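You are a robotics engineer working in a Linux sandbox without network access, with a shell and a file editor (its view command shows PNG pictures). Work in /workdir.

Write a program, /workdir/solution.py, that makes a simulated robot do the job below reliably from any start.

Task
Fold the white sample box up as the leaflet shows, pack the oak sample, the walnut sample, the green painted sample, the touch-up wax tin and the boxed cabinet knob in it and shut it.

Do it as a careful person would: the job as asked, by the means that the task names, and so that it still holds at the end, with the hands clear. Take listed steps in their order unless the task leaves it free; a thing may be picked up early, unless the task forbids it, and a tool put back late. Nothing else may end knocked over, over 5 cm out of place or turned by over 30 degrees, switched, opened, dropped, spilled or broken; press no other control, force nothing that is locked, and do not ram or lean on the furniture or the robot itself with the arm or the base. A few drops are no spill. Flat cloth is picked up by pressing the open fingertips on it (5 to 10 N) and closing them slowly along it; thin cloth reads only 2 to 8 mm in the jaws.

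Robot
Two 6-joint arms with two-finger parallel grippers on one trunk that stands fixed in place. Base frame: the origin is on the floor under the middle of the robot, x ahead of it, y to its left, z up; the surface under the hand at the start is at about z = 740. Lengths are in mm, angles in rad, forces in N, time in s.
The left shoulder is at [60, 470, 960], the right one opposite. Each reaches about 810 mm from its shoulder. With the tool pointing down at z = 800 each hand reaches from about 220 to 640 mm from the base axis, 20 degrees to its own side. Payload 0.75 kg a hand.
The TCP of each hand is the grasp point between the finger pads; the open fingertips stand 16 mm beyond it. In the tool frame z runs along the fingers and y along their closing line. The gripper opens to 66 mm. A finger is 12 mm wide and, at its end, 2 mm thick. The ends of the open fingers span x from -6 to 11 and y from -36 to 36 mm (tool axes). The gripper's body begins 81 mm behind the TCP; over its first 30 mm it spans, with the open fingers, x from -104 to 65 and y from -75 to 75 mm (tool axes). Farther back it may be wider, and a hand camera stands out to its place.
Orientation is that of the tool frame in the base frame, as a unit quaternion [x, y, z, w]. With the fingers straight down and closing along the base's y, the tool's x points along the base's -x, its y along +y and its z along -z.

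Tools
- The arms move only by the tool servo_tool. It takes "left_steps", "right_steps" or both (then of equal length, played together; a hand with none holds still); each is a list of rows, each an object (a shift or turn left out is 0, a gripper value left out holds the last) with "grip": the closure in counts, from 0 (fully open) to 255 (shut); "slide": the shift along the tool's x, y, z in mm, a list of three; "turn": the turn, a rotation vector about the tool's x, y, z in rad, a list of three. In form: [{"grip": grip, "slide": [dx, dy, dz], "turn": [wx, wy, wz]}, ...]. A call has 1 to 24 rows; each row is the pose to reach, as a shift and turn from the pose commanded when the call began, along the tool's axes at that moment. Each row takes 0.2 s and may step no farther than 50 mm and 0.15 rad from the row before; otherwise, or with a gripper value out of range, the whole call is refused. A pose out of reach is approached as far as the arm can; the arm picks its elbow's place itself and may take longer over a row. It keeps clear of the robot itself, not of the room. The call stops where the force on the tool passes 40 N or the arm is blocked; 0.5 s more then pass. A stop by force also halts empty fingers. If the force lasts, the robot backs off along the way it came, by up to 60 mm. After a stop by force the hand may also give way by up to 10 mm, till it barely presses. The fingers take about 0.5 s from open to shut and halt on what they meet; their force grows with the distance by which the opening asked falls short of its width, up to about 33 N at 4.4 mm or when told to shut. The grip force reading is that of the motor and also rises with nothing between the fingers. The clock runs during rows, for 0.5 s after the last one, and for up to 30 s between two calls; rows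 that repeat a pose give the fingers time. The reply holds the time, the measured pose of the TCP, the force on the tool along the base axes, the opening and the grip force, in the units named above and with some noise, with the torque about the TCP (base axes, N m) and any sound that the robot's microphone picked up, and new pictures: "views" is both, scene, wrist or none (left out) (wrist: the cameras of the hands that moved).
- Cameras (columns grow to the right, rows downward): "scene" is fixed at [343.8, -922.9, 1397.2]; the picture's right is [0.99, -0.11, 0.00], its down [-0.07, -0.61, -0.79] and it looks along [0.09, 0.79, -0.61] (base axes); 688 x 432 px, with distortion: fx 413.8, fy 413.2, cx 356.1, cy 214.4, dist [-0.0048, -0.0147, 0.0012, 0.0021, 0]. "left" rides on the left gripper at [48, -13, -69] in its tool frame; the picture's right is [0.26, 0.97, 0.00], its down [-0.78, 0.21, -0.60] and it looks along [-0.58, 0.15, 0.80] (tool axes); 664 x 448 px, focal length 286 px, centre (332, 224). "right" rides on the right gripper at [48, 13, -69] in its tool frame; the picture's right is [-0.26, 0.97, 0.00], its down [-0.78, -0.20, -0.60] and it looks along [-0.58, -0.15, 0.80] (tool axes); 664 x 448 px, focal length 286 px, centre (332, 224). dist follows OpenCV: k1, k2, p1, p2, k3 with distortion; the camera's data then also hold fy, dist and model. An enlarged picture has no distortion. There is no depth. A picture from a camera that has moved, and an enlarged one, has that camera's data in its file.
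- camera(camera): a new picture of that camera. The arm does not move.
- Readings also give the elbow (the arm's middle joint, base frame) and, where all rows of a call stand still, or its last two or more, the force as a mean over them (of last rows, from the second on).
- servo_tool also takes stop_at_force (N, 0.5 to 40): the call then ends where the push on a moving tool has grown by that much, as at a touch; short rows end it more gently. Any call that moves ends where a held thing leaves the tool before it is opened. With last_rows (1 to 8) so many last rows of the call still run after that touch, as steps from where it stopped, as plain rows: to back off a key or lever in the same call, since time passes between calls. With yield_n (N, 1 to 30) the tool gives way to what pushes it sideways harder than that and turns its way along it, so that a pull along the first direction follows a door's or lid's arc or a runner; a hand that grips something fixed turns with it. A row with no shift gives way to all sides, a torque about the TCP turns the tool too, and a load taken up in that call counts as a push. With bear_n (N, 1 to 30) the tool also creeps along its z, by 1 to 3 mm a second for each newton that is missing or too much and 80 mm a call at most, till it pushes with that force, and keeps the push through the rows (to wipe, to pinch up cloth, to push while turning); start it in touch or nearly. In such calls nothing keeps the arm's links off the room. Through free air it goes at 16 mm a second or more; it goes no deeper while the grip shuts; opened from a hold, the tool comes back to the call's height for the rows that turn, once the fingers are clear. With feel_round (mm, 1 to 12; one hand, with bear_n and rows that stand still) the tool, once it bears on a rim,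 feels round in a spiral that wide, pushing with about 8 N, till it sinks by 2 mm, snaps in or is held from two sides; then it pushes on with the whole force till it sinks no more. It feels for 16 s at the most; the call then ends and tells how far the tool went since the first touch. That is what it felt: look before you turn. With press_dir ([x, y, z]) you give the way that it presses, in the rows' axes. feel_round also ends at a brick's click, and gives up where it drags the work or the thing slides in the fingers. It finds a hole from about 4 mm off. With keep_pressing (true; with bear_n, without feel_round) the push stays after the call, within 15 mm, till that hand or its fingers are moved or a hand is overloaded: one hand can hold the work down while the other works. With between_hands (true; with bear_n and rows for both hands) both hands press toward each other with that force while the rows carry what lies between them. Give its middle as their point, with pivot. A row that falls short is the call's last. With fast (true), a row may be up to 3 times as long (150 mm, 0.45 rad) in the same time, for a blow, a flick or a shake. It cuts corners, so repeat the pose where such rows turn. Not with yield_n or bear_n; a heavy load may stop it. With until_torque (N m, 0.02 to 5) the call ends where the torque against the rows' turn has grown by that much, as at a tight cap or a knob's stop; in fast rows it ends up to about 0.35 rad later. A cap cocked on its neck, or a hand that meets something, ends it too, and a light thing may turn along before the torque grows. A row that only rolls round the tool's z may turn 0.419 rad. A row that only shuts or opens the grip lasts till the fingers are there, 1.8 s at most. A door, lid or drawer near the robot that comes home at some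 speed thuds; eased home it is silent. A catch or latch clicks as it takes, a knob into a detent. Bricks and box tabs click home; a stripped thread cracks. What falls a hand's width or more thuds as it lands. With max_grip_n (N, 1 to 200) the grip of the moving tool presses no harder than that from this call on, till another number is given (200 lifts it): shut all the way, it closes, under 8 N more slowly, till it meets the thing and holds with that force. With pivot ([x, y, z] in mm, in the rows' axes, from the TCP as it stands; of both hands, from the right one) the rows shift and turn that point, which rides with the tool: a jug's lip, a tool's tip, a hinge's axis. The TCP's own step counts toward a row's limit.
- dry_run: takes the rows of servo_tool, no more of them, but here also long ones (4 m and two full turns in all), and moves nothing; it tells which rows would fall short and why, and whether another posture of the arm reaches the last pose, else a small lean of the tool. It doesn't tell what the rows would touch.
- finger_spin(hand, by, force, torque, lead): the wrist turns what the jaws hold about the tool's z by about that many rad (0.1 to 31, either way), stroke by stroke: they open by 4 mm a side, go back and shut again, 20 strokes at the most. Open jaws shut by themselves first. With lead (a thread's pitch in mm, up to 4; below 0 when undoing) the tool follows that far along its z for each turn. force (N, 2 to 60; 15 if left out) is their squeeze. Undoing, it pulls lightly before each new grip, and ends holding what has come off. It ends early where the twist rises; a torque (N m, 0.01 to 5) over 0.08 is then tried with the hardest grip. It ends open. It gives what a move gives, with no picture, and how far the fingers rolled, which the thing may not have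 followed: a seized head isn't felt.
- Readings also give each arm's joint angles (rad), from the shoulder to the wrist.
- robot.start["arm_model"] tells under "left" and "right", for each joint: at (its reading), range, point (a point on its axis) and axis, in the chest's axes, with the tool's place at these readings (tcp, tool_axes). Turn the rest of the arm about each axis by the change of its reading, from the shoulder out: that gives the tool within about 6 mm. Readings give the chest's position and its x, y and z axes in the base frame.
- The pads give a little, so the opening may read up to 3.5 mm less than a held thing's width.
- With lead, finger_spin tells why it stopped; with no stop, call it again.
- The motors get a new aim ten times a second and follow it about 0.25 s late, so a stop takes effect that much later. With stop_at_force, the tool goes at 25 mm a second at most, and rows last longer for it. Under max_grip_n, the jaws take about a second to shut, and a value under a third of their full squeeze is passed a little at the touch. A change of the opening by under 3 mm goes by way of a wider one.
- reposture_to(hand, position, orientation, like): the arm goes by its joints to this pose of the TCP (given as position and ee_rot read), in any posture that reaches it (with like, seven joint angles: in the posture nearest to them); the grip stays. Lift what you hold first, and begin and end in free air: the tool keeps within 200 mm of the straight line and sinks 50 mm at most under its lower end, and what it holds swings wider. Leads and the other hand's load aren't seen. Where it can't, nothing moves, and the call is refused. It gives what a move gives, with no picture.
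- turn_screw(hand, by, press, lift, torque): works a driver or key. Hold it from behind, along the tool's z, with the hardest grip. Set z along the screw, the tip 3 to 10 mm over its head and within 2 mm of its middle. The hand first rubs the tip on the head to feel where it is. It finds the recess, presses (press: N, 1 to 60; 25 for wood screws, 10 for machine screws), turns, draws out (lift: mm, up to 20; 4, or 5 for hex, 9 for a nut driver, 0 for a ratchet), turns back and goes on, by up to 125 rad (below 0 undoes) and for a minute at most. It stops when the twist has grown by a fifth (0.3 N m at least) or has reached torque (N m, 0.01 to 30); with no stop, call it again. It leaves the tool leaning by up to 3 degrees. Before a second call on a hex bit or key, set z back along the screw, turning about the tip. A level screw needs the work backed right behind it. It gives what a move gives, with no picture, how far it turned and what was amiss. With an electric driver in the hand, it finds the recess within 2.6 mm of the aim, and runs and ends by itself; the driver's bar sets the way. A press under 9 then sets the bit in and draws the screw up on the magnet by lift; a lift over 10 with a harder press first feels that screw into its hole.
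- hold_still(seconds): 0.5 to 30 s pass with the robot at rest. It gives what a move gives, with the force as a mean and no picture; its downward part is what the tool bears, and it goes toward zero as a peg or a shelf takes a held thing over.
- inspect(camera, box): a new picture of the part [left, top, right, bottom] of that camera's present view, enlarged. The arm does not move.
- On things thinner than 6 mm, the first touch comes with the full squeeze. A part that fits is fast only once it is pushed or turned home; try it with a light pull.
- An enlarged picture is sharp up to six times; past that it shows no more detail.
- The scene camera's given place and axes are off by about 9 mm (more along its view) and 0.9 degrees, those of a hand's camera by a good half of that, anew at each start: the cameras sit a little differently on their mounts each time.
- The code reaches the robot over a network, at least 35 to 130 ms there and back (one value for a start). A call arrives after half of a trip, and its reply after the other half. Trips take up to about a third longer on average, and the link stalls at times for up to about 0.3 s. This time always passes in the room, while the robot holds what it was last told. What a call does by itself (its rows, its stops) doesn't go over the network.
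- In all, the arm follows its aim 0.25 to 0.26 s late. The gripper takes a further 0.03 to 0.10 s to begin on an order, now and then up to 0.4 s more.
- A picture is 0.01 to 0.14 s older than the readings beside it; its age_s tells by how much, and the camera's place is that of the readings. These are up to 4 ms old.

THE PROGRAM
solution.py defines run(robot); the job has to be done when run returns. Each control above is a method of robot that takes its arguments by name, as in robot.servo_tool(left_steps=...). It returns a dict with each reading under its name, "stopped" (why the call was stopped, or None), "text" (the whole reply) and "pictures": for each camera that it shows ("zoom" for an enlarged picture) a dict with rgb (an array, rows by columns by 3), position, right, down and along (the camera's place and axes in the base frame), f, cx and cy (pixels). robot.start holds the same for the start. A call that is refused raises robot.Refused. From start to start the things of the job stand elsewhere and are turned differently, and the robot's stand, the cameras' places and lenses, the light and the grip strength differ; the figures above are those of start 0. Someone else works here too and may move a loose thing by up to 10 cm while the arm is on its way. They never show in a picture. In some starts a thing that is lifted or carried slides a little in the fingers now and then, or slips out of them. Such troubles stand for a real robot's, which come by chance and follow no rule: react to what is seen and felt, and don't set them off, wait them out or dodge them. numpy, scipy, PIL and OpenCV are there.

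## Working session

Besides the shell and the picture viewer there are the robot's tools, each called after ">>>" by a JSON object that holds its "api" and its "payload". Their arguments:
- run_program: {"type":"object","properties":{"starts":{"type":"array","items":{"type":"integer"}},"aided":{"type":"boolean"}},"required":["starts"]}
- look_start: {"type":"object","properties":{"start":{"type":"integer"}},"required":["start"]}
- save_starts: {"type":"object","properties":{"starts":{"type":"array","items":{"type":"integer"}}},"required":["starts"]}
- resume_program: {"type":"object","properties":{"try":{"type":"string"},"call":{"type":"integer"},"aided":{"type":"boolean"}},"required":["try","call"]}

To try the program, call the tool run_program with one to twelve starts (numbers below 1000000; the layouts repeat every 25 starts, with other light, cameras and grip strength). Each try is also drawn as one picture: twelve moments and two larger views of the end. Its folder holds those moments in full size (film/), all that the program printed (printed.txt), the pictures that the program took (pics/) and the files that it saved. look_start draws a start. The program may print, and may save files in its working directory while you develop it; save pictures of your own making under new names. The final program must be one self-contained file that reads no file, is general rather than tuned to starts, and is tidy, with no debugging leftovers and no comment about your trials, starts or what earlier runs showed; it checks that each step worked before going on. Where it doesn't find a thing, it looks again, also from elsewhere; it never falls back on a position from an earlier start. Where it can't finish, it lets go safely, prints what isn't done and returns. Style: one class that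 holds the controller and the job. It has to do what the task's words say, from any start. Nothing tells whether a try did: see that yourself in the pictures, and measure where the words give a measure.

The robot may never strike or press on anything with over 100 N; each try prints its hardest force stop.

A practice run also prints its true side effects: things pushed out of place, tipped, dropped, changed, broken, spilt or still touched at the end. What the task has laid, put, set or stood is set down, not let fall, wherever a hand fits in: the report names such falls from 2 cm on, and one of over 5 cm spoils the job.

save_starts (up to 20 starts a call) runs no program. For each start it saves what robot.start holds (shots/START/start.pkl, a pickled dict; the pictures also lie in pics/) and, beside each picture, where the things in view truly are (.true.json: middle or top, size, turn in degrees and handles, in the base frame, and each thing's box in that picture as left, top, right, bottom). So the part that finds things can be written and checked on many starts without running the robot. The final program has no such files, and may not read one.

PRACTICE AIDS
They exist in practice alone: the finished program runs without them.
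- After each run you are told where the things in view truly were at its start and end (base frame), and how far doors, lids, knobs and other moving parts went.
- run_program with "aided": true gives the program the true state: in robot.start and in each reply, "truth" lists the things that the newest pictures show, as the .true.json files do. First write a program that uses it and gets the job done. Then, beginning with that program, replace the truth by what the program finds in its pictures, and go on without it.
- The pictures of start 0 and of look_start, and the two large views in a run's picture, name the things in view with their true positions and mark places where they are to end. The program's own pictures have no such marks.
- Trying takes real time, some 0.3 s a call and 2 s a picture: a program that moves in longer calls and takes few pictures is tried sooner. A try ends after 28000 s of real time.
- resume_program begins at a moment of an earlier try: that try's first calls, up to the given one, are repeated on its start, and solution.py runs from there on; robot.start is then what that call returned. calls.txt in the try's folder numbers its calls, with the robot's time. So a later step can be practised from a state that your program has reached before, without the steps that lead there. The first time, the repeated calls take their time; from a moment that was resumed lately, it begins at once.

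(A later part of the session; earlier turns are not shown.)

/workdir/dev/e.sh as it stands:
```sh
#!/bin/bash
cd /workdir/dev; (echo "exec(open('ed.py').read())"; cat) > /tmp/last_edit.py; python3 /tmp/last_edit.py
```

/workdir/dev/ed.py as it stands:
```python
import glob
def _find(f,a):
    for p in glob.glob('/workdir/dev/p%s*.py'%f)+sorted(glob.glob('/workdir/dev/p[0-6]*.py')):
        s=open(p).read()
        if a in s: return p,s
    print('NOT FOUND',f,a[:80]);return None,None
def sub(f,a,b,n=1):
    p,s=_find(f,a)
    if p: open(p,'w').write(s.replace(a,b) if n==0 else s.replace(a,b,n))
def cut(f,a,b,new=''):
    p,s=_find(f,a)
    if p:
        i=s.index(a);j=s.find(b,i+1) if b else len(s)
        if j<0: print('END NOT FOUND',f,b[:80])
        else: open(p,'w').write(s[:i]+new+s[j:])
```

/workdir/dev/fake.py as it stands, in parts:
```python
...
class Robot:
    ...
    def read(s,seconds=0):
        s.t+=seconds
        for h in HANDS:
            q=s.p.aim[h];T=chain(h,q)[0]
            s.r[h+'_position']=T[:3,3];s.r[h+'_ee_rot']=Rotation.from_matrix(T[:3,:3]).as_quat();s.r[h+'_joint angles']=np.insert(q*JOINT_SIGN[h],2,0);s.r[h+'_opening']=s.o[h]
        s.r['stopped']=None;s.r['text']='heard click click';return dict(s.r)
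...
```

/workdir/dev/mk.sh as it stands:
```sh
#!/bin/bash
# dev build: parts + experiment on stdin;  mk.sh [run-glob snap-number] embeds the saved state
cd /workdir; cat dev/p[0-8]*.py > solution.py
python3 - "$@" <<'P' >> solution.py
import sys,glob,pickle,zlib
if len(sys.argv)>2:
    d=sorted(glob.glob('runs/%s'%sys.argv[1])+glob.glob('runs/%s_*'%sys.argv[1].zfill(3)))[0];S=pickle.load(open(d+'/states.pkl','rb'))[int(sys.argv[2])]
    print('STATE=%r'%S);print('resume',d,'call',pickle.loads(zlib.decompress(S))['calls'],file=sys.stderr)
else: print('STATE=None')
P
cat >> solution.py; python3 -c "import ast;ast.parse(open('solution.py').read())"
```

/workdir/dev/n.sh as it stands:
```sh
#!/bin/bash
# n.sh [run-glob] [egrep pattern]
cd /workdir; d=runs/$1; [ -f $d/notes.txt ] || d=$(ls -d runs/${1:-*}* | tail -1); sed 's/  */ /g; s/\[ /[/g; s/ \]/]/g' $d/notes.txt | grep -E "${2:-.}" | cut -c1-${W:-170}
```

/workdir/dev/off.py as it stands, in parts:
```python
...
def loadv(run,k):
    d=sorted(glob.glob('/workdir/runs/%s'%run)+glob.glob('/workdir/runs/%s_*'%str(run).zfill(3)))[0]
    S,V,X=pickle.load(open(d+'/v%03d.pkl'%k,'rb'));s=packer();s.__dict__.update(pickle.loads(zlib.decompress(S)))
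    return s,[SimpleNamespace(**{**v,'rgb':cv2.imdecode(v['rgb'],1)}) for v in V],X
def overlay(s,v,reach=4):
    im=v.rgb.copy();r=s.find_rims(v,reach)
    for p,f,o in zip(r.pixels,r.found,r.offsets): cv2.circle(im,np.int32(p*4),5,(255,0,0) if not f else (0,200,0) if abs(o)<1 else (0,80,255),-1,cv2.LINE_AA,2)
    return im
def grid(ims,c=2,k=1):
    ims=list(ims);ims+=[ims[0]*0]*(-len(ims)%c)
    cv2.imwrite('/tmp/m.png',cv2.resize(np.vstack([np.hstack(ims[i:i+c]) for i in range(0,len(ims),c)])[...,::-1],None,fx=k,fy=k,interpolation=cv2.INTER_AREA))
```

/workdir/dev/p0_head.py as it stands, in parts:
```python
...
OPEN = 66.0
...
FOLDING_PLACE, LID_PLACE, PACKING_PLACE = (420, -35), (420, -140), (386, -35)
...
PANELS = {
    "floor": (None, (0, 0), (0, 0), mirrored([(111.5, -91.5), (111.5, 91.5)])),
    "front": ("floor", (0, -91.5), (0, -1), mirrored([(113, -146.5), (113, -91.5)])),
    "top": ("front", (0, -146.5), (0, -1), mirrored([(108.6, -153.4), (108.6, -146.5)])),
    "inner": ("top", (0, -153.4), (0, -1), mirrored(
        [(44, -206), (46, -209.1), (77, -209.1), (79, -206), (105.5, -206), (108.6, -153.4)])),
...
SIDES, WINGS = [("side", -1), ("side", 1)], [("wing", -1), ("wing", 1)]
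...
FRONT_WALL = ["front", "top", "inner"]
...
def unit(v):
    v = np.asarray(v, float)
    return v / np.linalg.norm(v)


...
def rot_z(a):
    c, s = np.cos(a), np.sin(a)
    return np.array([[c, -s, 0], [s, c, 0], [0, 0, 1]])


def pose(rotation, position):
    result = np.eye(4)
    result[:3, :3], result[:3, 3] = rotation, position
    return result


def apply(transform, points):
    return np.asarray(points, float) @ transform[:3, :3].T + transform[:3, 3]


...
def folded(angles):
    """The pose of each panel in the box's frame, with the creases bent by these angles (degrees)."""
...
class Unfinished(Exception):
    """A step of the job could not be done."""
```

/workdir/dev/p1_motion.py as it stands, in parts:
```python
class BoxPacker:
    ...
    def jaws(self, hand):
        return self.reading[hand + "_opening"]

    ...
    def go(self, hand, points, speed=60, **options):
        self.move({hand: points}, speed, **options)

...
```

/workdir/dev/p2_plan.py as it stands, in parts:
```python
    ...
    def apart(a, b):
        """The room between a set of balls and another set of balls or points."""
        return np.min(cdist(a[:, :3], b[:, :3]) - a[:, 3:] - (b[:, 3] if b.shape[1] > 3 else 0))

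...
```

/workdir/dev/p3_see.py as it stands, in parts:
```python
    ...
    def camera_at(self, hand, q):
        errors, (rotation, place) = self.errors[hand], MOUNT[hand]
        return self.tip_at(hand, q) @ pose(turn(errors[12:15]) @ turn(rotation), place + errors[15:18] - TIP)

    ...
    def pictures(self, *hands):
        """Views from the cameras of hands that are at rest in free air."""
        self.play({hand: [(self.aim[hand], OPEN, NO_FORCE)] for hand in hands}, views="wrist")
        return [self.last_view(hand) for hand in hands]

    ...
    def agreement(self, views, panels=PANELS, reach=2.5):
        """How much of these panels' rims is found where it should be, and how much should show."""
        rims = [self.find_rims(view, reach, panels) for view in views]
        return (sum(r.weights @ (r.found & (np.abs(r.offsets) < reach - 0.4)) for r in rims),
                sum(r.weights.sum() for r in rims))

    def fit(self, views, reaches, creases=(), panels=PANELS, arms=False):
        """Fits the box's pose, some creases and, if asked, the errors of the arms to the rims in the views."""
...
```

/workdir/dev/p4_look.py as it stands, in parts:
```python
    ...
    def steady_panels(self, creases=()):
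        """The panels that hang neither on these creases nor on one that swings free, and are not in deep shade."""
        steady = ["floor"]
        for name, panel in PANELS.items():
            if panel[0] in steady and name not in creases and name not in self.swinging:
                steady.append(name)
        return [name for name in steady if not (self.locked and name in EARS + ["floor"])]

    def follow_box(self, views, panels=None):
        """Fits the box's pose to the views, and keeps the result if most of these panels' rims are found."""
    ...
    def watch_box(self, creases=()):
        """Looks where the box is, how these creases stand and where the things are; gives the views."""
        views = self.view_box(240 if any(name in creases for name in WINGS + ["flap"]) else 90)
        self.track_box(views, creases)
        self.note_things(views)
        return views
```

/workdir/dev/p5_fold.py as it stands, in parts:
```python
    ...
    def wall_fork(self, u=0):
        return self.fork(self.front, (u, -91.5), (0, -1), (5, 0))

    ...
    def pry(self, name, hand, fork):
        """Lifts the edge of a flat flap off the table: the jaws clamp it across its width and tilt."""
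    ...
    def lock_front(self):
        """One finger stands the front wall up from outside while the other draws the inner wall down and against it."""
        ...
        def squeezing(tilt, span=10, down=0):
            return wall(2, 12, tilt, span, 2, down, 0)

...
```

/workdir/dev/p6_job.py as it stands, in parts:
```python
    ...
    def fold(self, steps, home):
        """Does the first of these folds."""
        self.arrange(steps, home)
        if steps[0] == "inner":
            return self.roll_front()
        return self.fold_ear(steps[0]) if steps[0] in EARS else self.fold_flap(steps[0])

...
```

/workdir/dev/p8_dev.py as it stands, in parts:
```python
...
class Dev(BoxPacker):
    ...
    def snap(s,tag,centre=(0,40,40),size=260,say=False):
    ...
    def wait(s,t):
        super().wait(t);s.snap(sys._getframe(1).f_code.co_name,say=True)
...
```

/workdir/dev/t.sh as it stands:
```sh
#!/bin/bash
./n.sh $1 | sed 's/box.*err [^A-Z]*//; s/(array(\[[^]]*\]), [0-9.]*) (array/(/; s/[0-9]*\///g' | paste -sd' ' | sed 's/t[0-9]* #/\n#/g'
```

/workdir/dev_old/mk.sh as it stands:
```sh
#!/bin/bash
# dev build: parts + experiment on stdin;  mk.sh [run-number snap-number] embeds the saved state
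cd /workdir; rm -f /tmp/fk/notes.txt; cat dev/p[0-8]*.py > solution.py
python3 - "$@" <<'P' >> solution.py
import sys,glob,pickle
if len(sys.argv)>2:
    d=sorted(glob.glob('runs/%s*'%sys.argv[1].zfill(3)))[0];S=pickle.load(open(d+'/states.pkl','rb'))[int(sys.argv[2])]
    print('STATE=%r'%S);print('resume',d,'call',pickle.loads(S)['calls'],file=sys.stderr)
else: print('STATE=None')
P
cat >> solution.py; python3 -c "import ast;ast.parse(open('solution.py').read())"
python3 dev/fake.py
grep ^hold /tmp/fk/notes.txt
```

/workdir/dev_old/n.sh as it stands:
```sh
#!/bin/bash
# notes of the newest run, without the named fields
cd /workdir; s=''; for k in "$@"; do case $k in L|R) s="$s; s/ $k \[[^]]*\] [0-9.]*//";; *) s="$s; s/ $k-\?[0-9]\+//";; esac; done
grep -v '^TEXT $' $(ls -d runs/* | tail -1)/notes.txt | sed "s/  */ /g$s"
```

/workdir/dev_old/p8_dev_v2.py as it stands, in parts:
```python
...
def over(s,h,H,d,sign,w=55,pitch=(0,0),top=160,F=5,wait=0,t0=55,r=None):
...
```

View /tmp/m.png

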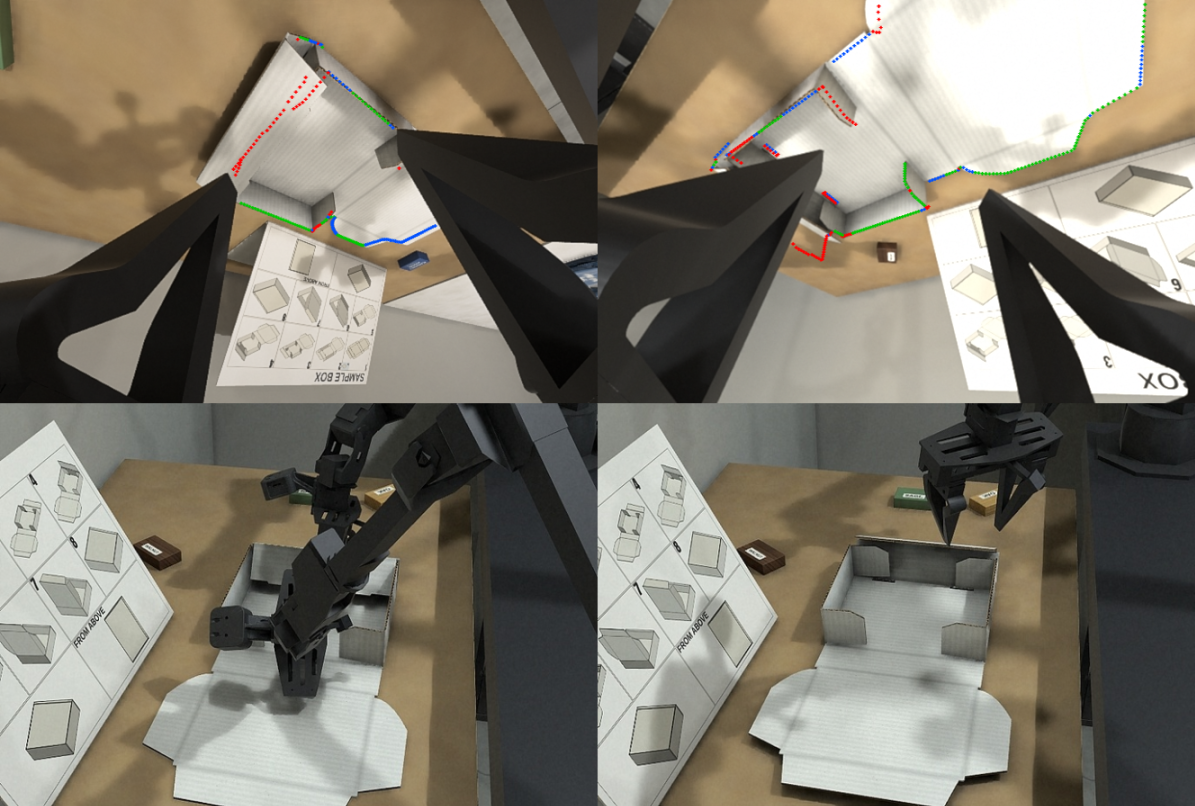

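```bash
cd /workdir/dev; cat > /tmp/x.py <<'E'
class X(Dev):
    def curl_front(self):
        hand, wall = self.front, self.wall_fork(-15)
        self.snap('pre',say=True)
        self.go(hand, [wall(123, 10, -4)], 90)
        self.go(hand, [wall(120, 0, -4), wall(118, 0, -4, down=3), wall(114, 0, -4, 60, 2, 3)]
                + [wall(out, z, -4, 60, 2) for out, z in ((114, 0), (113, 8), (111, 16), (105, 30), (93, 48))], 40)
        self.trace=['curl_front','lock_front']
        self.go(hand, [wall(72, 68, -4, 60, 1), wall(45, 86, -4, 50, 1), wall(15, 97, -4, 40, 1)],50)
        for p in [wall(-14, 98, -4, 34, 2), wall(-35, 87, -8, 34, 2, 1), wall(-45, 71, -10, 34, 2, 2), wall(-47, 58, -10, 34, 2, 3),wall(-45, 44, -10, 34, 1, 4),wall(-39, 33, -10, 34, 0, 5)]:
            self.go(hand, [p], 50)
        self.wait(5)
        self.go(hand, [wall(-44, 60, -10, 34),wall(-34, 82, -10, 34), wall(-15, 108, -10, 34), wall(20, 122, -10, 34), wall(110, 118, -10, 34),
                       wall(125, 70, -35, 40), wall(105, 36, -55, 48)], 100)
    def front_stands(self): raise Stop
def run(robot):
    s=X(robot);Dev.always=['front','top','inner']+SIDES
    with suppress(Stop): s.fold(['inner'],FOLDING_PLACE)
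E
./mk.sh 090_start35 16 < /tmp/x.py
```

```text
resume runs/090_start35 call 196
```

>>> {"api": "resume_program", "payload": {"try": "090_start35", "call": 196, "aided": true}}

```text
start 35: the program ran to its end; ended at 467 s after 52 calls; force stops 0; side effects: sample box is still touched; picture: runs/091_start35/film.png
truly, at the start (base frame, mm): white sample box middle [444.0, -9.0, 741.0], turned 5.0 degrees; oak sample middle [312.0, -323.0, 749.0], turned 54.0 degrees; white sample box inside top [444.0, -7.0, 743.0], turned 5.0 degrees; walnut sample middle [694.0, -153.0, 749.0], turned 145.0 degrees; green painted sample middle [490.0, -295.0, 749.0], turned 178.0 degrees; touch-up wax tin middle [386.0, 504.0, 750.0], turned -71.0 degrees; boxed cabinet knob middle [565.0, 423.0, 752.0], turned 4.0 degrees; white sample box left front ear middle [315.0, -138.0, 741.0], turned to -0.0 degrees (shut 90.0, open 0.0); white sample box left side middle [305.0, -21.0, 741.0], turned to 0.0 degrees (shut 90.0, open 0.0); white sample box front wall middle [454.0, -128.0, 741.0], turned to -0.0 degrees (shut 90.0, open 0.0); white sample box left back ear middle [295.0, 96.0, 741.0], turned to 0.0 degrees (shut 90.0, open 0.0); white sample box left lid wing middle [296.0, 216.0, 741.0], turned to 0.0 degrees (shut 90.0, open 0.0); white sample box wall top middle [457.0, -158.0, 741.0], turned to -0.0 degrees (shut 90.0, open 0.0); white sample box inner wall middle [459.0, -189.0, 741.0], turned to -0.0 degrees (shut 90.0, open 0.0); white sample box back wall middle [434.0, 110.0, 741.0], turned to -0.0 degrees (shut 90.0, open 0.0); white sample box lid middle [424.0, 224.0, 741.0], turned to 0.0 degrees (shut 90.0, open 0.0)
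truly, at the end (base frame, mm): white sample box middle [418.0, -27.0, 741.0], turned -1.0 degrees; oak sample middle [336.0, -418.0, 749.0], turned 45.0 degrees; white sample box inside top [418.0, -25.0, 743.0], turned -1.0 degrees; walnut sample middle [694.0, -153.0, 749.0], turned 145.0 degrees; green painted sample middle [477.0, -405.0, 749.0], turned 180.0 degrees; touch-up wax tin middle [386.0, 504.0, 750.0], turned -71.0 degrees; boxed cabinet knob middle [565.0, 423.0, 752.0], turned 4.0 degrees; white sample box back wall middle [421.0, 93.0, 742.0], turned to 0.3 degrees (shut 90.0, open 0.0); white sample box inner wall middle [417.0, -126.0, 801.0], turned to 63.4 degrees (shut 90.0, open 0.0); white sample box wall top middle [416.0, -152.0, 788.0], turned to 44.0 degrees (shut 90.0, open 0.0); white sample box front wall middle [417.0, -135.0, 763.0], turned to 51.9 degrees (shut 90.0, open 0.0); white sample box right back ear middle [504.0, 60.0, 771.0], turned to 89.8 degrees (shut 90.0, open 0.0); white sample box left back ear middle [338.0, 60.0, 768.0], turned to 96.4 degrees (shut 90.0, open 0.0); white sample box left front ear middle [335.0, -114.0, 768.0], turned to 89.6 degrees (shut 90.0, open 0.0); white sample box right front ear middle [501.0, -117.0, 771.0], turned to 88.1 degrees (shut 90.0, open 0.0); white sample box right side middle [532.0, -28.0, 769.0], turned to 85.8 degrees (shut 90.0, open 0.0)
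truly, parts that move: white sample box left front ear turns from 90 (shut) to 0 (open) degrees: -0 at the start, -69.6 to 167.5 on the way, 89.6 at the end; white sample box left side turns from 90 (shut) to 0 (open) degrees: 0 at the start, 0 to 158.3 on the way, 91.4 at the end; white sample box front wall turns from 90 (shut) to 0 (open) degrees: -0 at the start, -0.2 to 90.9 on the way, 51.9 at the end; white sample box left back ear turns from 90 (shut) to 0 (open) degrees: 0 at the start, -69.6 to 169.1 on the way, 96.4 at the end; white sample box left lid wing turns from 90 (shut) to 0 (open) degrees: 0 at the start, 0 to 0.2 on the way, 0.2 at the end; white sample box wall top turns from 90 (shut) to 0 (open) degrees: -0 at the start, -0.1 to 79.1 on the way, 44 at the end; white sample box inner wall turns from 90 (shut) to 0 (open) degrees: -0 at the start, -0 to 111.8 on the way, 63.4 at the end; white sample box back wall turns from 90 (shut) to 0 (open) degrees: -0 at the start, -0 to 1.3 on the way, 0.3 at the end
```

```bash
cd /workdir/dev; sed -i 's/s\/box.\*err \[^A-Z\]\*\/\//s\/box.*err [^A-Zt]*\/\//' t.sh; ./t.sh 091
```

```text
t404 v36 confi LS92 RS? FW0 WT0 IW0 ag 33 t419 force [19.3 35.5] go pry t423 v37 pry LS92 RS86 FW-0 WT-0 IW8 ag 36 
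#17 pre LS92 RS86 FW-0 WT-0 IW8 
#18 curl_front LS? RS85 FW62 WT20 IW24 t430 (([-12.6, -86. , 101.1]), 44.9) 
#19 curl_front LS? RS85 RFE89 FW85 WT16 IW20 t431 (([-13.8, -57.2, 102.7]), 33.7) 
#20 curl_front LS92 RS? LFE100 RFE95 FW91 WT25 IW27 t432 (([-14.7, -37.6, 92.2]), 34.3) 
#21 curl_front LS92 RS? LFE102 RFE96 FW91 WT47 IW29 t434 (([-14.6, -27.4, 76.1]), 34.2) 
#22 curl_front LS92 RS? LFE101 RFE97 FW91 WT63 IW29 t434 (([-14.7, -24.6, 62.5]), 33.6) 
#23 curl_front LS92 RS? LFE99 RFE96 FW91 WT64 IW45 t435 (([-14.8, -26.5, 51.2]), 33.5) 
#24 curl_front LS92 RS? RFE89 FW87 WT69 IW64 t436 (([-15.2, -33.8, 36.9]), 33.0) 
#25 curl_front LS92 RS? RFE89 FW87 WT71 IW64 
#26 curl_front LS92 RS86 FW49 WT40 IW35 t446 (([-15.9, -183.9, 54.3]), 47.6) 
#27 lock_front LS92 RS? RFE92 FW90 WT43 IW37 t450 (([-3.1, -68.7, 49.7]), 63.8) 
#28 lock_front LS92 RS? RFE93 FW90 WT51 IW43 t452 (([-2.1, -67.9, 42.3]), 60.3) 
#29 lock_front LS92 RS? RFE94 FW90 WT64 IW61 t454 (([-4.3, -69.9, 27.6]), 48.2) 
#30 lock_front LS91 RS? RFE90 FW88 WT79 IW72 t456 (([-5. , -75.5, 9.7]), 34.9) 
#31 lock_front LS91 RS? RFE91 FW90 WT78 IW89 t458 (([-4.4, -82.3, 6.4]), 21.1) 
#32 lock_front LS91 RS? RFE90 FW90 WT69 IW111 t459 (([-0. , -86.8, 5.9]), 9.0) 
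#33 lock_front LS91 RS? RFE90 FW90 WT68 IW112 t461 (([-1.3, -86.2, 7.9]), 9.0) 
#34 lock_front LS91 RS? RFE90 FW90 WT71 IW109 t463 (([-1.1, -87.4, 9.2]), 10.1) 
#35 lock_front LS? RS86 FW52 WT44 IW63 t466 (([0.2, -87.8, 84.1]), 40.2)
```

```bash
cd /workdir; grep -h 'LOST' runs/0[6-9]*_start*/notes.txt -l | while read f; do echo $f $(grep -c LOST $f) $(grep -c 'not in sight' $f) $(grep LOST $f | awk '{print $2}' | uniq -d | head -3); done 2>/dev/null | awk '$4' | tail -12; for r in 090_start{17,20,22,25,29,30,31,35} 084_start{21,23}; do echo $r $(grep -h 'fold_flap\|watch box' runs/$r/notes.txt | grep -o ' [LR]S[0-9]*/[0-9?]*' | head -4); done
```

```text
runs/072_start13/notes.txt 2 1 v67
runs/073_start0/notes.txt 3 3 v92
runs/073_start4/notes.txt 5 1 v39
runs/076_start0/notes.txt 10 1 v77 v78 v79
runs/076_start10/notes.txt 10 1 v86 v87 v88
runs/084_start22/notes.txt 11 1 v40 v41 v42
runs/090_start35/notes.txt 7 0 v43 v44 v45
090_start17 LS8/159 LS91/92 RS8/155 RS88/?
090_start20 LS8/151 LS86/87 RS8/156 RS88/?
090_start22 LS8/159 LS92/92 RS8/158 RS89/?
090_start25 LS8/158 LS90/91 RS8/149 RS85/?
090_start29 LS8/160 LS92/92 RS8/147 RS85/?
090_start30 RS8/158 RS91/91 LS8/158 LS89/?
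090_start31 LS8/158 LS90/91 RS8/147 RS85/?
090_start35 LS8/158 LS91/91 RS8/147 RS85/?
084_start21 LS8/158 LS90/91 RS8/147 RS84/?
084_start23 LS8/159 LS91/92 RS8/149 RS85/?
```

```bash
cd /workdir; for x in "072_start13 v67" "073_start4 v39" "076_start0 v77" "076_start10 v86" "090_start35 v43"; do set -- $x; grep -m1 "$2 LOST" runs/$1/notes.txt | cut -c1-170; done; cd dev; cat > /tmp/a.py <<'E'
exec(open('/workdir/dev/off.py').read())
ims=[]
for run,k in (('073_start4',39),('076_start0',77),('076_start10',86),('090_start35',43)):
    s,V,X=loadv(run,k);ims+=[overlay(s,v) for v in V]
grid(ims,4,0.5)
E
python3 /tmp/a.py
```

```text
t883   v67 LOST box 393 -39 0.0 err 3.4 -1.1 -0.2 LBE97/90 ag 14/39
t560   v39 LOST box 425 -8 -0.4 err 5.6 -1.7 0.3 LS90/62 LFE90/103 LBE89/99 FW90/74 WT83/60 IW97/9 ag 50/102
t844   v77 LOST box 385 -37 -0.1 err 18.9 -190.3 -1.5 LBE92/104 LID40/75 ag 1/145
t881   v86 LOST box 386 -38 0.2 err 1.0 -118.0 -0.7 LID40/72 FLAP60/71 ag 24/153
t511   v43 LOST box 429 -36 -1.5 err -17.1 -37.7 0.3 LS86/90 LFE90/99 WT30/36 IW20/61 BW0/5 ag 11/165
```

View /tmp/m.png

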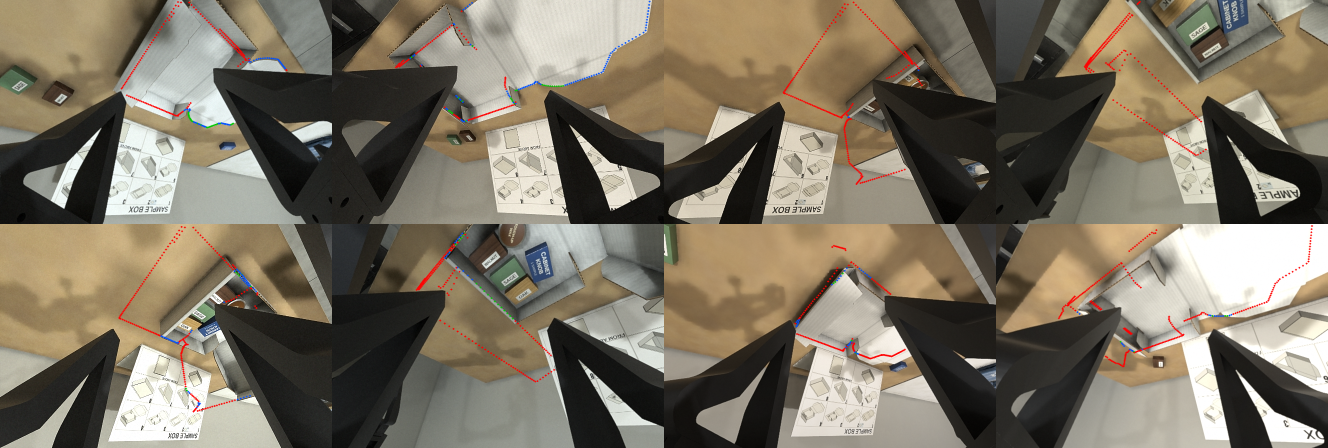

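```bash
cd /workdir/dev; ./e.sh <<'E'
cut('4','''    def track_box''','''        for name in creases:
            expected''','''    def search_box(self, views, panels):
        """Takes the box to be where these panels fit the views best, out of guesses all round its last place."""
        guesses = [pose(rot_z(angle) @ self.box[:3, :3], self.box[:3, 3] + [x, y, 0])
                   for x, y, angle in product(range(-90, 91, 45), range(-180, 181, 45), (-0.25, 0, 0.25))]

        def share(guess):
            self.box = guess
            self.fit(views, (30, 20, 8), panels=panels)
            found, shown = self.agreement(views, panels, 5)
            return found / (shown + 30)

        share(max(guesses, key=share))

    def edge_on(self, view, name):
        """Whether a panel's rim hides its crease in a view, so that the two cannot be told apart."""
        placed = self.box @ folded(self.angles)[name]
        sight = self.camera_at(view.hand, view.q)[:3, 3] - apply(placed, (*PANELS[name][1], 1.5))
        return abs(unit(sight) @ placed[:3, 2]) < 0.1

    def track_box(self, views, creases=()):
        """Finds the box near its last place, and searches out the angles of these creases."""
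        before, panels = self.box, self.steady_panels(creases)
        if not self.follow_box(views, panels):
            self.search_box(views, panels)
            if not self.follow_box(views, panels, 0.45):
                self.box = before
                raise Unfinished("the box is not in sight")
''')
sub('4','''def follow_box(self, views, panels=None):
        """Fits the box's pose to the views, and keeps the result if most of these panels' rims are found."""''','''def follow_box(self, views, panels=None, least=0.6):
        """Fits the box's pose to the views, and keeps the result if enough of these panels' rims is found."""''')
sub('4','if found < 0.6 * shown + 3:','if found < least * shown + 3:')
sub('4','''found, shown = self.agreement(views, [name], 4)''','''found, shown = self.agreement([view for view in views if not self.edge_on(view, name)], [name], 4)''')
E
cat > /tmp/a.py <<'E'
exec(open('/workdir/dev/off.py').read())
for run,k,tr in (('076_start0',77,(366,153,1.4)),('076_start10',86,(385,80,.9)),('090_start35',43,(446,2,-1.8))):
    s,V,X=loadv(run,k);t=time.process_time()
    try: s.track_box(V)
    except Unfinished as e: print(e)
    print(run,s.box[:2,3],np.degrees(np.arcsin(s.box[1,0])).round(1),tr,np.round(s.agreement(V,s.steady_panels())),round(time.process_time()-t))
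E
python3 /tmp/a.py; cat ang.py | head -30
```

```text
076_start0 [368.29 152.36] 1.0 (366, 153, 1.4) [39. 45.] 10
076_start10 [387.9   79.38] 0.6 (385, 80, 0.9) [42. 60.] 10
090_start35 [448.94   3.23] -2.3 (446, 2, -1.8) [ 75. 124.] 11
# replays the saved watch_box views: python3 ang.py run-glob
exec(open('/workdir/dev/off.py').read())
from multiprocessing import Pool
cv2.setNumThreads(1)
def one(d):
    out=[];n=os.path.basename(d)
    for l in open(d+'/notes.txt'):
        m=re.search(r'v(\d+) watch box (\S+) (\S+) (\S+) err (\S+) (\S+) (\S+)',l)
        if not m: continue
        s,V,X=loadv(n,int(m[1]));T=dict(re.findall(r' ([A-Z]+)-?\d+/(-?\d+)',l));mi=int(np.sign(np.linalg.det(s.box)))
        if 'front' in X[0]: break
        try: s.track_box(V,X[0])
        except Unfinished: out.append((n,m[1],'lost',99));continue
        t=np.float64(m.groups()[1:]);e=np.linalg.norm(s.box[:2,3]-t[:2]+t[3:5]);out.append((n,m[1],'box',e-np.linalg.norm(t[3:5])))
        f,sh=s.agreement(V,s.steady_panels());out.append((n,m[1],'miss',20*(1-f/sh)))
        for a,v in T.items():
            if mine(a,mi) in X[0]: out.append((n,m[1],a+('0' if int(v)<0 else ''),s.angles[mine(a,mi)]-int(v)))
    return out
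R=sum(Pool(2).map(one,sorted(glob.glob('/workdir/runs/%s'%sys.argv[1])),1),[])
for k in sorted({r[2] for r in R}):
    e=np.array([r[3] for r in R if r[2]==k]);print(k,len(e),'mean %.1f sd %.1f'%(e.mean(),e.std()),' '.join('%s/%s:%.0f'%(r[0][9:],r[1],r[3]) for r in R if r[2]==k and abs(r[3])>(25 if '0' in k else 6))[:150])
```

```bash
cd /workdir/dev; ./e.sh <<'E'
sub('4','panels, 0.45)','panels, 0.5)')
E
time python3 ang.py '090_start*'; python3 ang.py '084_start2[134]'
```

```text
FLAP 6 mean -2.4 sd 0.1 
LBE 7 mean -0.7 sd 2.2 
LBE0 7 mean -0.1 sd 0.6 
LFE 8 mean -0.3 sd 0.4 
LFE0 7 mean 9.9 sd 9.3 
LS 22 mean 0.1 sd 2.4 17/21:8 25/21:6
LW 11 mean -1.0 sd 0.4 
RBE 1 mean -2.5 sd 0.0 
RBE0 1 mean -0.4 sd 0.0 
RFE 1 mean -0.7 sd 0.0 
RFE0 1 mean -1.0 sd 0.0 
RS 3 mean -0.7 sd 0.2 
RW 6 mean -0.4 sd 0.2 
box 140 mean -0.7 sd 4.8 35/43:-38 35/44:-32 35/45:-29
miss 140 mean 1.4 sd 1.5 35/38:7 35/39:7 35/40:7 35/42:8 35/43:8 35/44:8 35/45:8
FLAP 3 mean -1.9 sd 0.2 
LBE 3 mean -1.7 sd 0.6 
LBE0 3 mean -1.0 sd 0.2 
LFE 3 mean -0.0 sd 0.6 
LFE0 3 mean 7.7 sd 10.7 
LS 9 mean -0.7 sd 0.4 
LW 3 mean -1.0 sd 0.6 
RW 3 mean -0.4 sd 0.1 
box 56 mean 0.0 sd 0.3 
miss 56 mean 0.8 sd 0.3 
real	1m5.499s
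user	1m42.734s
sys	0m1.378s
```

```bash
cd /workdir/dev; ./e.sh <<'E'
sub('5','''        least, aim = (52, 62) if name == "flap" else (84, 95)''','''        least, aim = (52, 62) if name == "flap" else (86, 95)''')
sub('5','''        top = min(168, 1.75 * aim - 8 + (8 if angle > 45 else 0))
''','''        top = 1.75 * aim - 8 + 7 * (angle > 45) + 9 * (name == ("side", 1))
''')
sub('5','''        return self.angles[name] >= least
''','''        return self.angles[name] >= least - 6 * (angle > 45)
''')
cut('5','''        self.angles.update(dict.fromkeys(FRONT_WALL, 0.0))''','''        for force in (18, 26)''','''        if "top" not in self.swinging:
            self.angles.update(dict.fromkeys(FRONT_WALL, 0.0))
            found, shown = self.agreement(self.pictures(hand), ["inner"], 8)
            if "front" not in self.swinging or found > 0.6 * shown:
                self.pry("inner", hand, fork)
            self.curl_front()
        self.lock_front()
''')
sub('5','''        """One finger lifts the front wall by its free edge and bends the inner wall over, then goes back outside."""
        hand, wall = self.front, self.wall_fork(-15)
''','''        """One finger lifts the front wall by its free edge and bends its top and the inner wall over."""
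        hand, wall = self.front, self.wall_fork(-15)
        self.angles.update(front=50, top=45, inner=30)
        self.swinging.add("front")
''')
sub('5','''        self.go(hand, [wall(out, z, -10, 34) for out, z in ((-44, 60), (-34, 82), (-15, 108), (20, 122), (110, 118))]
                + [wall(125, 70, -35, 40), wall(105, 36, -55, 48)], 100)
''','''        self.swinging.add("top")
        self.go(hand, [wall(out, z, -10, 34) for out, z in ((-44, 60), (-34, 82), (-15, 108), (20, 122))], 100)
''')
sub('5','''        self.go(hand, [wall(66, 9, -52, 52)''','''        self.go(hand, [wall(110, 118, -10, 34), wall(125, 70, -35, 40), wall(105, 36, -55, 48)], 100)
        self.go(hand, [wall(66, 9, -52, 52)''')
sub('5','''[38, 28, 22, 12]), np.interp(angle, [30, 60], [43, 48])''','''[38, 28, 22, 16]), np.interp(angle, [30, 60], [43, 45])''')
sub('5','''return wall(2, 12, tilt, span, 2, down, 0)''','''return wall(2, 16, tilt, span, 2, down, 0)''')
sub('5','''[squeezing(0, 30, 8), squeezing(6, 24, 2)]''','''[squeezing(0, 30, 4), squeezing(6, 24)]''')
cut('5','''        for _ in range(6):
            self.go(hand, [squeezing(-5)]''','''    def press_front''','''        for _ in range(6):
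            self.go(hand, [squeezing(-5)] * 3, 30)
            if self.jaws(hand) < 11.5 or self.clicks >= 2:
                break
            self.go(hand, [squeezing(10, down=8)] * 3, 30)
        tilt = 0
        while self.clicks < 2 and tilt < 15:
            tilt += 8
            self.go(hand, [squeezing(tilt, down=8)] * 3, 30)
        self.go(hand, [wall(1, 16, tilt, 10, opening=opening) for opening in (0, 20, 40, OPEN, OPEN)]
                + [wall(1, z, 0, 10, opening=OPEN) for z in (25, 85)])

''')
E
sed -n '/def roll_front/,/def front_stands/p' p5_fold.py; ./mk.sh 091_start35 35 <<'E'
def run(robot):
    s=Dev(robot);Dev.always=['front','top','inner'];s.trace=['lock_front'];s.swinging.add('top');s.watch_box()
    s.fold(['inner'],FOLDING_PLACE)
E
```

```text
    def roll_front(self):
        """Stands the front wall up, and rolls its top and the inner wall over the ears till both tabs click home."""
        hand, fork, _ = self.flap_fork("inner")
        self.take_hold("inner", hand)
        if "top" not in self.swinging:
            self.angles.update(dict.fromkeys(FRONT_WALL, 0.0))
            found, shown = self.agreement(self.pictures(hand), ["inner"], 8)
            if "front" not in self.swinging or found > 0.6 * shown:
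                self.pry("inner", hand, fork)
            self.curl_front()
        self.lock_front()
        for force in (18, 26):
            if self.clicks < 2 and self.front_stands():
                self.press_front(force)
        if self.clicks >= 2 or self.front_stands():
            self.angles.update(LOCKED)
            self.locked = True
            self.swinging.clear()
            self.watch_box()
        return self.locked

    def front_stands(self):resume runs/091_start35 call 248
```

>>> {"api": "resume_program", "payload": {"try": "091_start35", "call": 248, "aided": true}}

```text
start 35: the program crashed; ended at 506 s after 24 calls; force stops 1, the hardest at 40 N; side effects: sample box is still touched; sample box front is still touched; sample box inner is still touched; picture: runs/092_start35/film.png
truly, at the start (base frame, mm): white sample box middle [444.0, -9.0, 741.0], turned 5.0 degrees; oak sample middle [312.0, -323.0, 749.0], turned 54.0 degrees; white sample box inside top [444.0, -7.0, 743.0], turned 5.0 degrees; walnut sample middle [694.0, -153.0, 749.0], turned 145.0 degrees; green painted sample middle [490.0, -295.0, 749.0], turned 178.0 degrees; touch-up wax tin middle [386.0, 504.0, 750.0], turned -71.0 degrees; boxed cabinet knob middle [565.0, 423.0, 752.0], turned 4.0 degrees; white sample box left front ear middle [315.0, -138.0, 741.0], turned to -0.0 degrees (shut 90.0, open 0.0); white sample box left side middle [305.0, -21.0, 741.0], turned to 0.0 degrees (shut 90.0, open 0.0); white sample box front wall middle [454.0, -128.0, 741.0], turned to -0.0 degrees (shut 90.0, open 0.0); white sample box left back ear middle [295.0, 96.0, 741.0], turned to 0.0 degrees (shut 90.0, open 0.0); white sample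 box left lid wing middle [296.0, 216.0, 741.0], turned to 0.0 degrees (shut 90.0, open 0.0); white sample box wall top middle [457.0, -158.0, 741.0], turned to -0.0 degrees (shut 90.0, open 0.0); white sample box inner wall middle [459.0, -189.0, 741.0], turned to -0.0 degrees (shut 90.0, open 0.0); white sample box back wall middle [434.0, 110.0, 741.0], turned to -0.0 degrees (shut 90.0, open 0.0); white sample box lid middle [424.0, 224.0, 741.0], turned to 0.0 degrees (shut 90.0, open 0.0)
truly, at the end (base frame, mm): white sample box middle [423.0, -25.0, 743.0], turned 0.0 degrees; oak sample middle [336.0, -418.0, 749.0], turned 45.0 degrees; white sample box inside top [423.0, -23.0, 745.0], turned 0.0 degrees; walnut sample middle [694.0, -153.0, 749.0], turned 145.0 degrees; green painted sample middle [477.0, -405.0, 749.0], turned 180.0 degrees; touch-up wax tin middle [386.0, 504.0, 750.0], turned -71.0 degrees; boxed cabinet knob middle [565.0, 423.0, 752.0], turned 4.0 degrees; white sample box front wall middle [423.0, -116.0, 773.0], turned to 90.4 degrees (shut 90.0, open 0.0); white sample box inner wall middle [423.0, -109.0, 776.0], turned to 115.4 degrees (shut 90.0, open 0.0); white sample box wall top middle [423.0, -112.0, 802.0], turned to 64.4 degrees (shut 90.0, open 0.0); white sample box back wall middle [423.0, 94.0, 742.0], turned to 1.3 degrees (shut 90.0, open 0.0); white sample box left front ear middle [341.0, -112.0, 772.0], turned to 89.9 degrees (shut 90.0, open 0.0); white sample box right back ear middle [506.0, 64.0, 770.0], turned to 89.7 degrees (shut 90.0, open 0.0); white sample box left back ear middle [341.0, 61.0, 768.0], turned to 96.3 degrees (shut 90.0, open 0.0); white sample box right front ear middle [506.0,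 -113.0, 774.0], turned to 89.9 degrees (shut 90.0, open 0.0); white sample box left side middle [312.0, -24.0, 771.0], turned to 91.2 degrees (shut 90.0, open 0.0)
truly, parts that move: white sample box left front ear turns from 90 (shut) to 0 (open) degrees: -0 at the start, -0 to 101.5 on the way, 89.9 at the end; white sample box left side turns from 90 (shut) to 0 (open) degrees: 0 at the start, 0 to 91.9 on the way, 91.2 at the end; white sample box front wall turns from 90 (shut) to 0 (open) degrees: -0 at the start, -0.2 to 90.9 on the way, 90.4 at the end; white sample box left back ear turns from 90 (shut) to 0 (open) degrees: 0 at the start, 0 to 96.5 on the way, 96.3 at the end; white sample box left lid wing turns from 90 (shut) to 0 (open) degrees: 0 at the start, 0 to 0.2 on the way, 0.2 at the end; white sample box wall top turns from 90 (shut) to 0 (open) degrees: -0 at the start, -0.1 to 79.1 on the way, 64.4 at the end; white sample box inner wall turns from 90 (shut) to 0 (open) degrees: -0 at the start, -0 to 115.4 on the way, 115.4 at the end; white sample box back wall turns from 90 (shut) to 0 (open) degrees: -0 at the start, -0 to 1.3 on the way, 1.3 at the end
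Traceback (most recent call last):
  File "solution.py", line 1907, in run
    s.fold(['inner'],FOLDING_PLACE)
    ~~~~~~^^^^^^^^^^^^^^^^^^^^^^^^^
  File "solution.py", line 1746, in fold
    return self.roll_front()
           ~~~~~~~~~~~~~~~^^
  File "solution.py", line 1336, in roll_front
    self.lock_front()
    ~~~~~~~~~~~~~~~^^
  File "solution.py", line 1391, in lock_front
    self.go(hand, [squeezing(6, 20)], 30, max_grip_n=200)
    ~~~~~~~^^^^^^^^^^^^^^^^^^^^^^^^^^^^^^^^^^^^^^^^^^^^^^
  File "solution.py", line 495, in go
    self.move({hand: points}, speed, **options)
    ~~~~~~~~~^^^^^^^^^^^^^^^^^^^^^^^^^^^^^^^^^^
  File "solution.py", line 1838, in move
    super().move(ways,*a,**k);f=sys._getframe(1);by=(f.f_back if f.f_code.co_name=='go' else f).f_code.co_name
    ~~~~~~~~~~~~^^^^^^^^^^^^^
  File "solution.py", line 492, in move
    self.play(tracks, **options)
    ~~~~~~~~~^^^^^^^^^^^^^^^^^^^
  File "solution.py", line 1803, in play
    try: super().play(tracks,**k)
         ~~~~~~~~~~~~^^^^^^^^^^^^
  File "solution.py", line 474, in play
    raise Unfinished(f"a move ended early: {trouble}")
<run_path>.Unfinished: a move ended early: stopped in row 1 (left hand): the force on the tool passed its limit at 40 N (the readings are from after the stop); the commanded pose is now the measured one
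```

```bash
cd /workdir/dev; ./t.sh 092 | cut -c1-260
```

```text
t476 v38 watch FW52 WT44 IW63 ag 161 t481 v39 LOST FW52 WT44 IW63 ag 6 t485 v40 watch FW52 WT44 IW63 ag 164 
#36 lock_front FW52 WT44 IW63 t493 (([-2.2, -182.8, 54.2]), 48.0) 
#37 lock_front FW90 WT44 IW57 t497 (([-4.1, -69.2, 48.6]), 64.3) 
#38 lock_front LFE92 FW90 WT44 IW57 t499 (([-3.5, -67.9, 42.3]), 60.9) 
#39 lock_front LFE92 FW88 WT54 IW80 t501 (([-7. , -72.1, 23.]), 45.9) 
#40 lock_front LFE92 FW89 WT56 IW96 t503 (([-7.1, -76.8, 11.5]), 33.0) 
#41 lock_front FW90 WT61 IW107 t505 (([-5. , -83.3, 11.6]), 20.9) t506 STOP a move ended early: stopped in row 1 (left hand): the force on the tool passed its limit at 40 N (the readings are from after the stop); the commanded pose is n
```

```bash
cd /workdir/dev; wc -l p*.py; cat mk.sh; cat e.sh; cat r.sh; ls ../runs | tail -5
```

```text
   340 p0_head.py
   198 p1_motion.py
   116 p2_plan.py
   181 p3_see.py
   198 p4_look.py
   380 p5_fold.py
   357 p6_job.py
   133 p8_dev.py
  1903 total
#!/bin/bash
# dev build: parts + experiment on stdin;  mk.sh [run-glob snap-number] embeds the saved state
cd /workdir; cat dev/p[0-8]*.py > solution.py
python3 - "$@" <<'P' >> solution.py
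import sys,glob,pickle,zlib
if len(sys.argv)>2:
    d=sorted(glob.glob('runs/%s'%sys.argv[1])+glob.glob('runs/%s_*'%sys.argv[1].zfill(3)))[0];S=pickle.load(open(d+'/states.pkl','rb'))[int(sys.argv[2])]
    print('STATE=%r'%S);print('resume',d,'call',pickle.loads(zlib.decompress(S))['calls'],file=sys.stderr)
else: print('STATE=None')
P
cat >> solution.py; python3 -c "import ast;ast.parse(open('solution.py').read())"
#!/bin/bash
cd /workdir/dev; (echo "exec(open('ed.py').read())"; cat) > /tmp/last_edit.py; python3 /tmp/last_edit.py
#!/bin/bash
# r.sh run-number: troubles of every start of a run
cd /workdir; for d in runs/$1_*; do echo == $(basename $d); W=${W:-130} dev/n.sh $(basename $d) "${2:-!!|STOP|LOST|shut\?|rake|iou 0\.[0-7]|#.*lift_lid}"; done
090_start30
090_start31
090_start35
091_start35
092_start35
```

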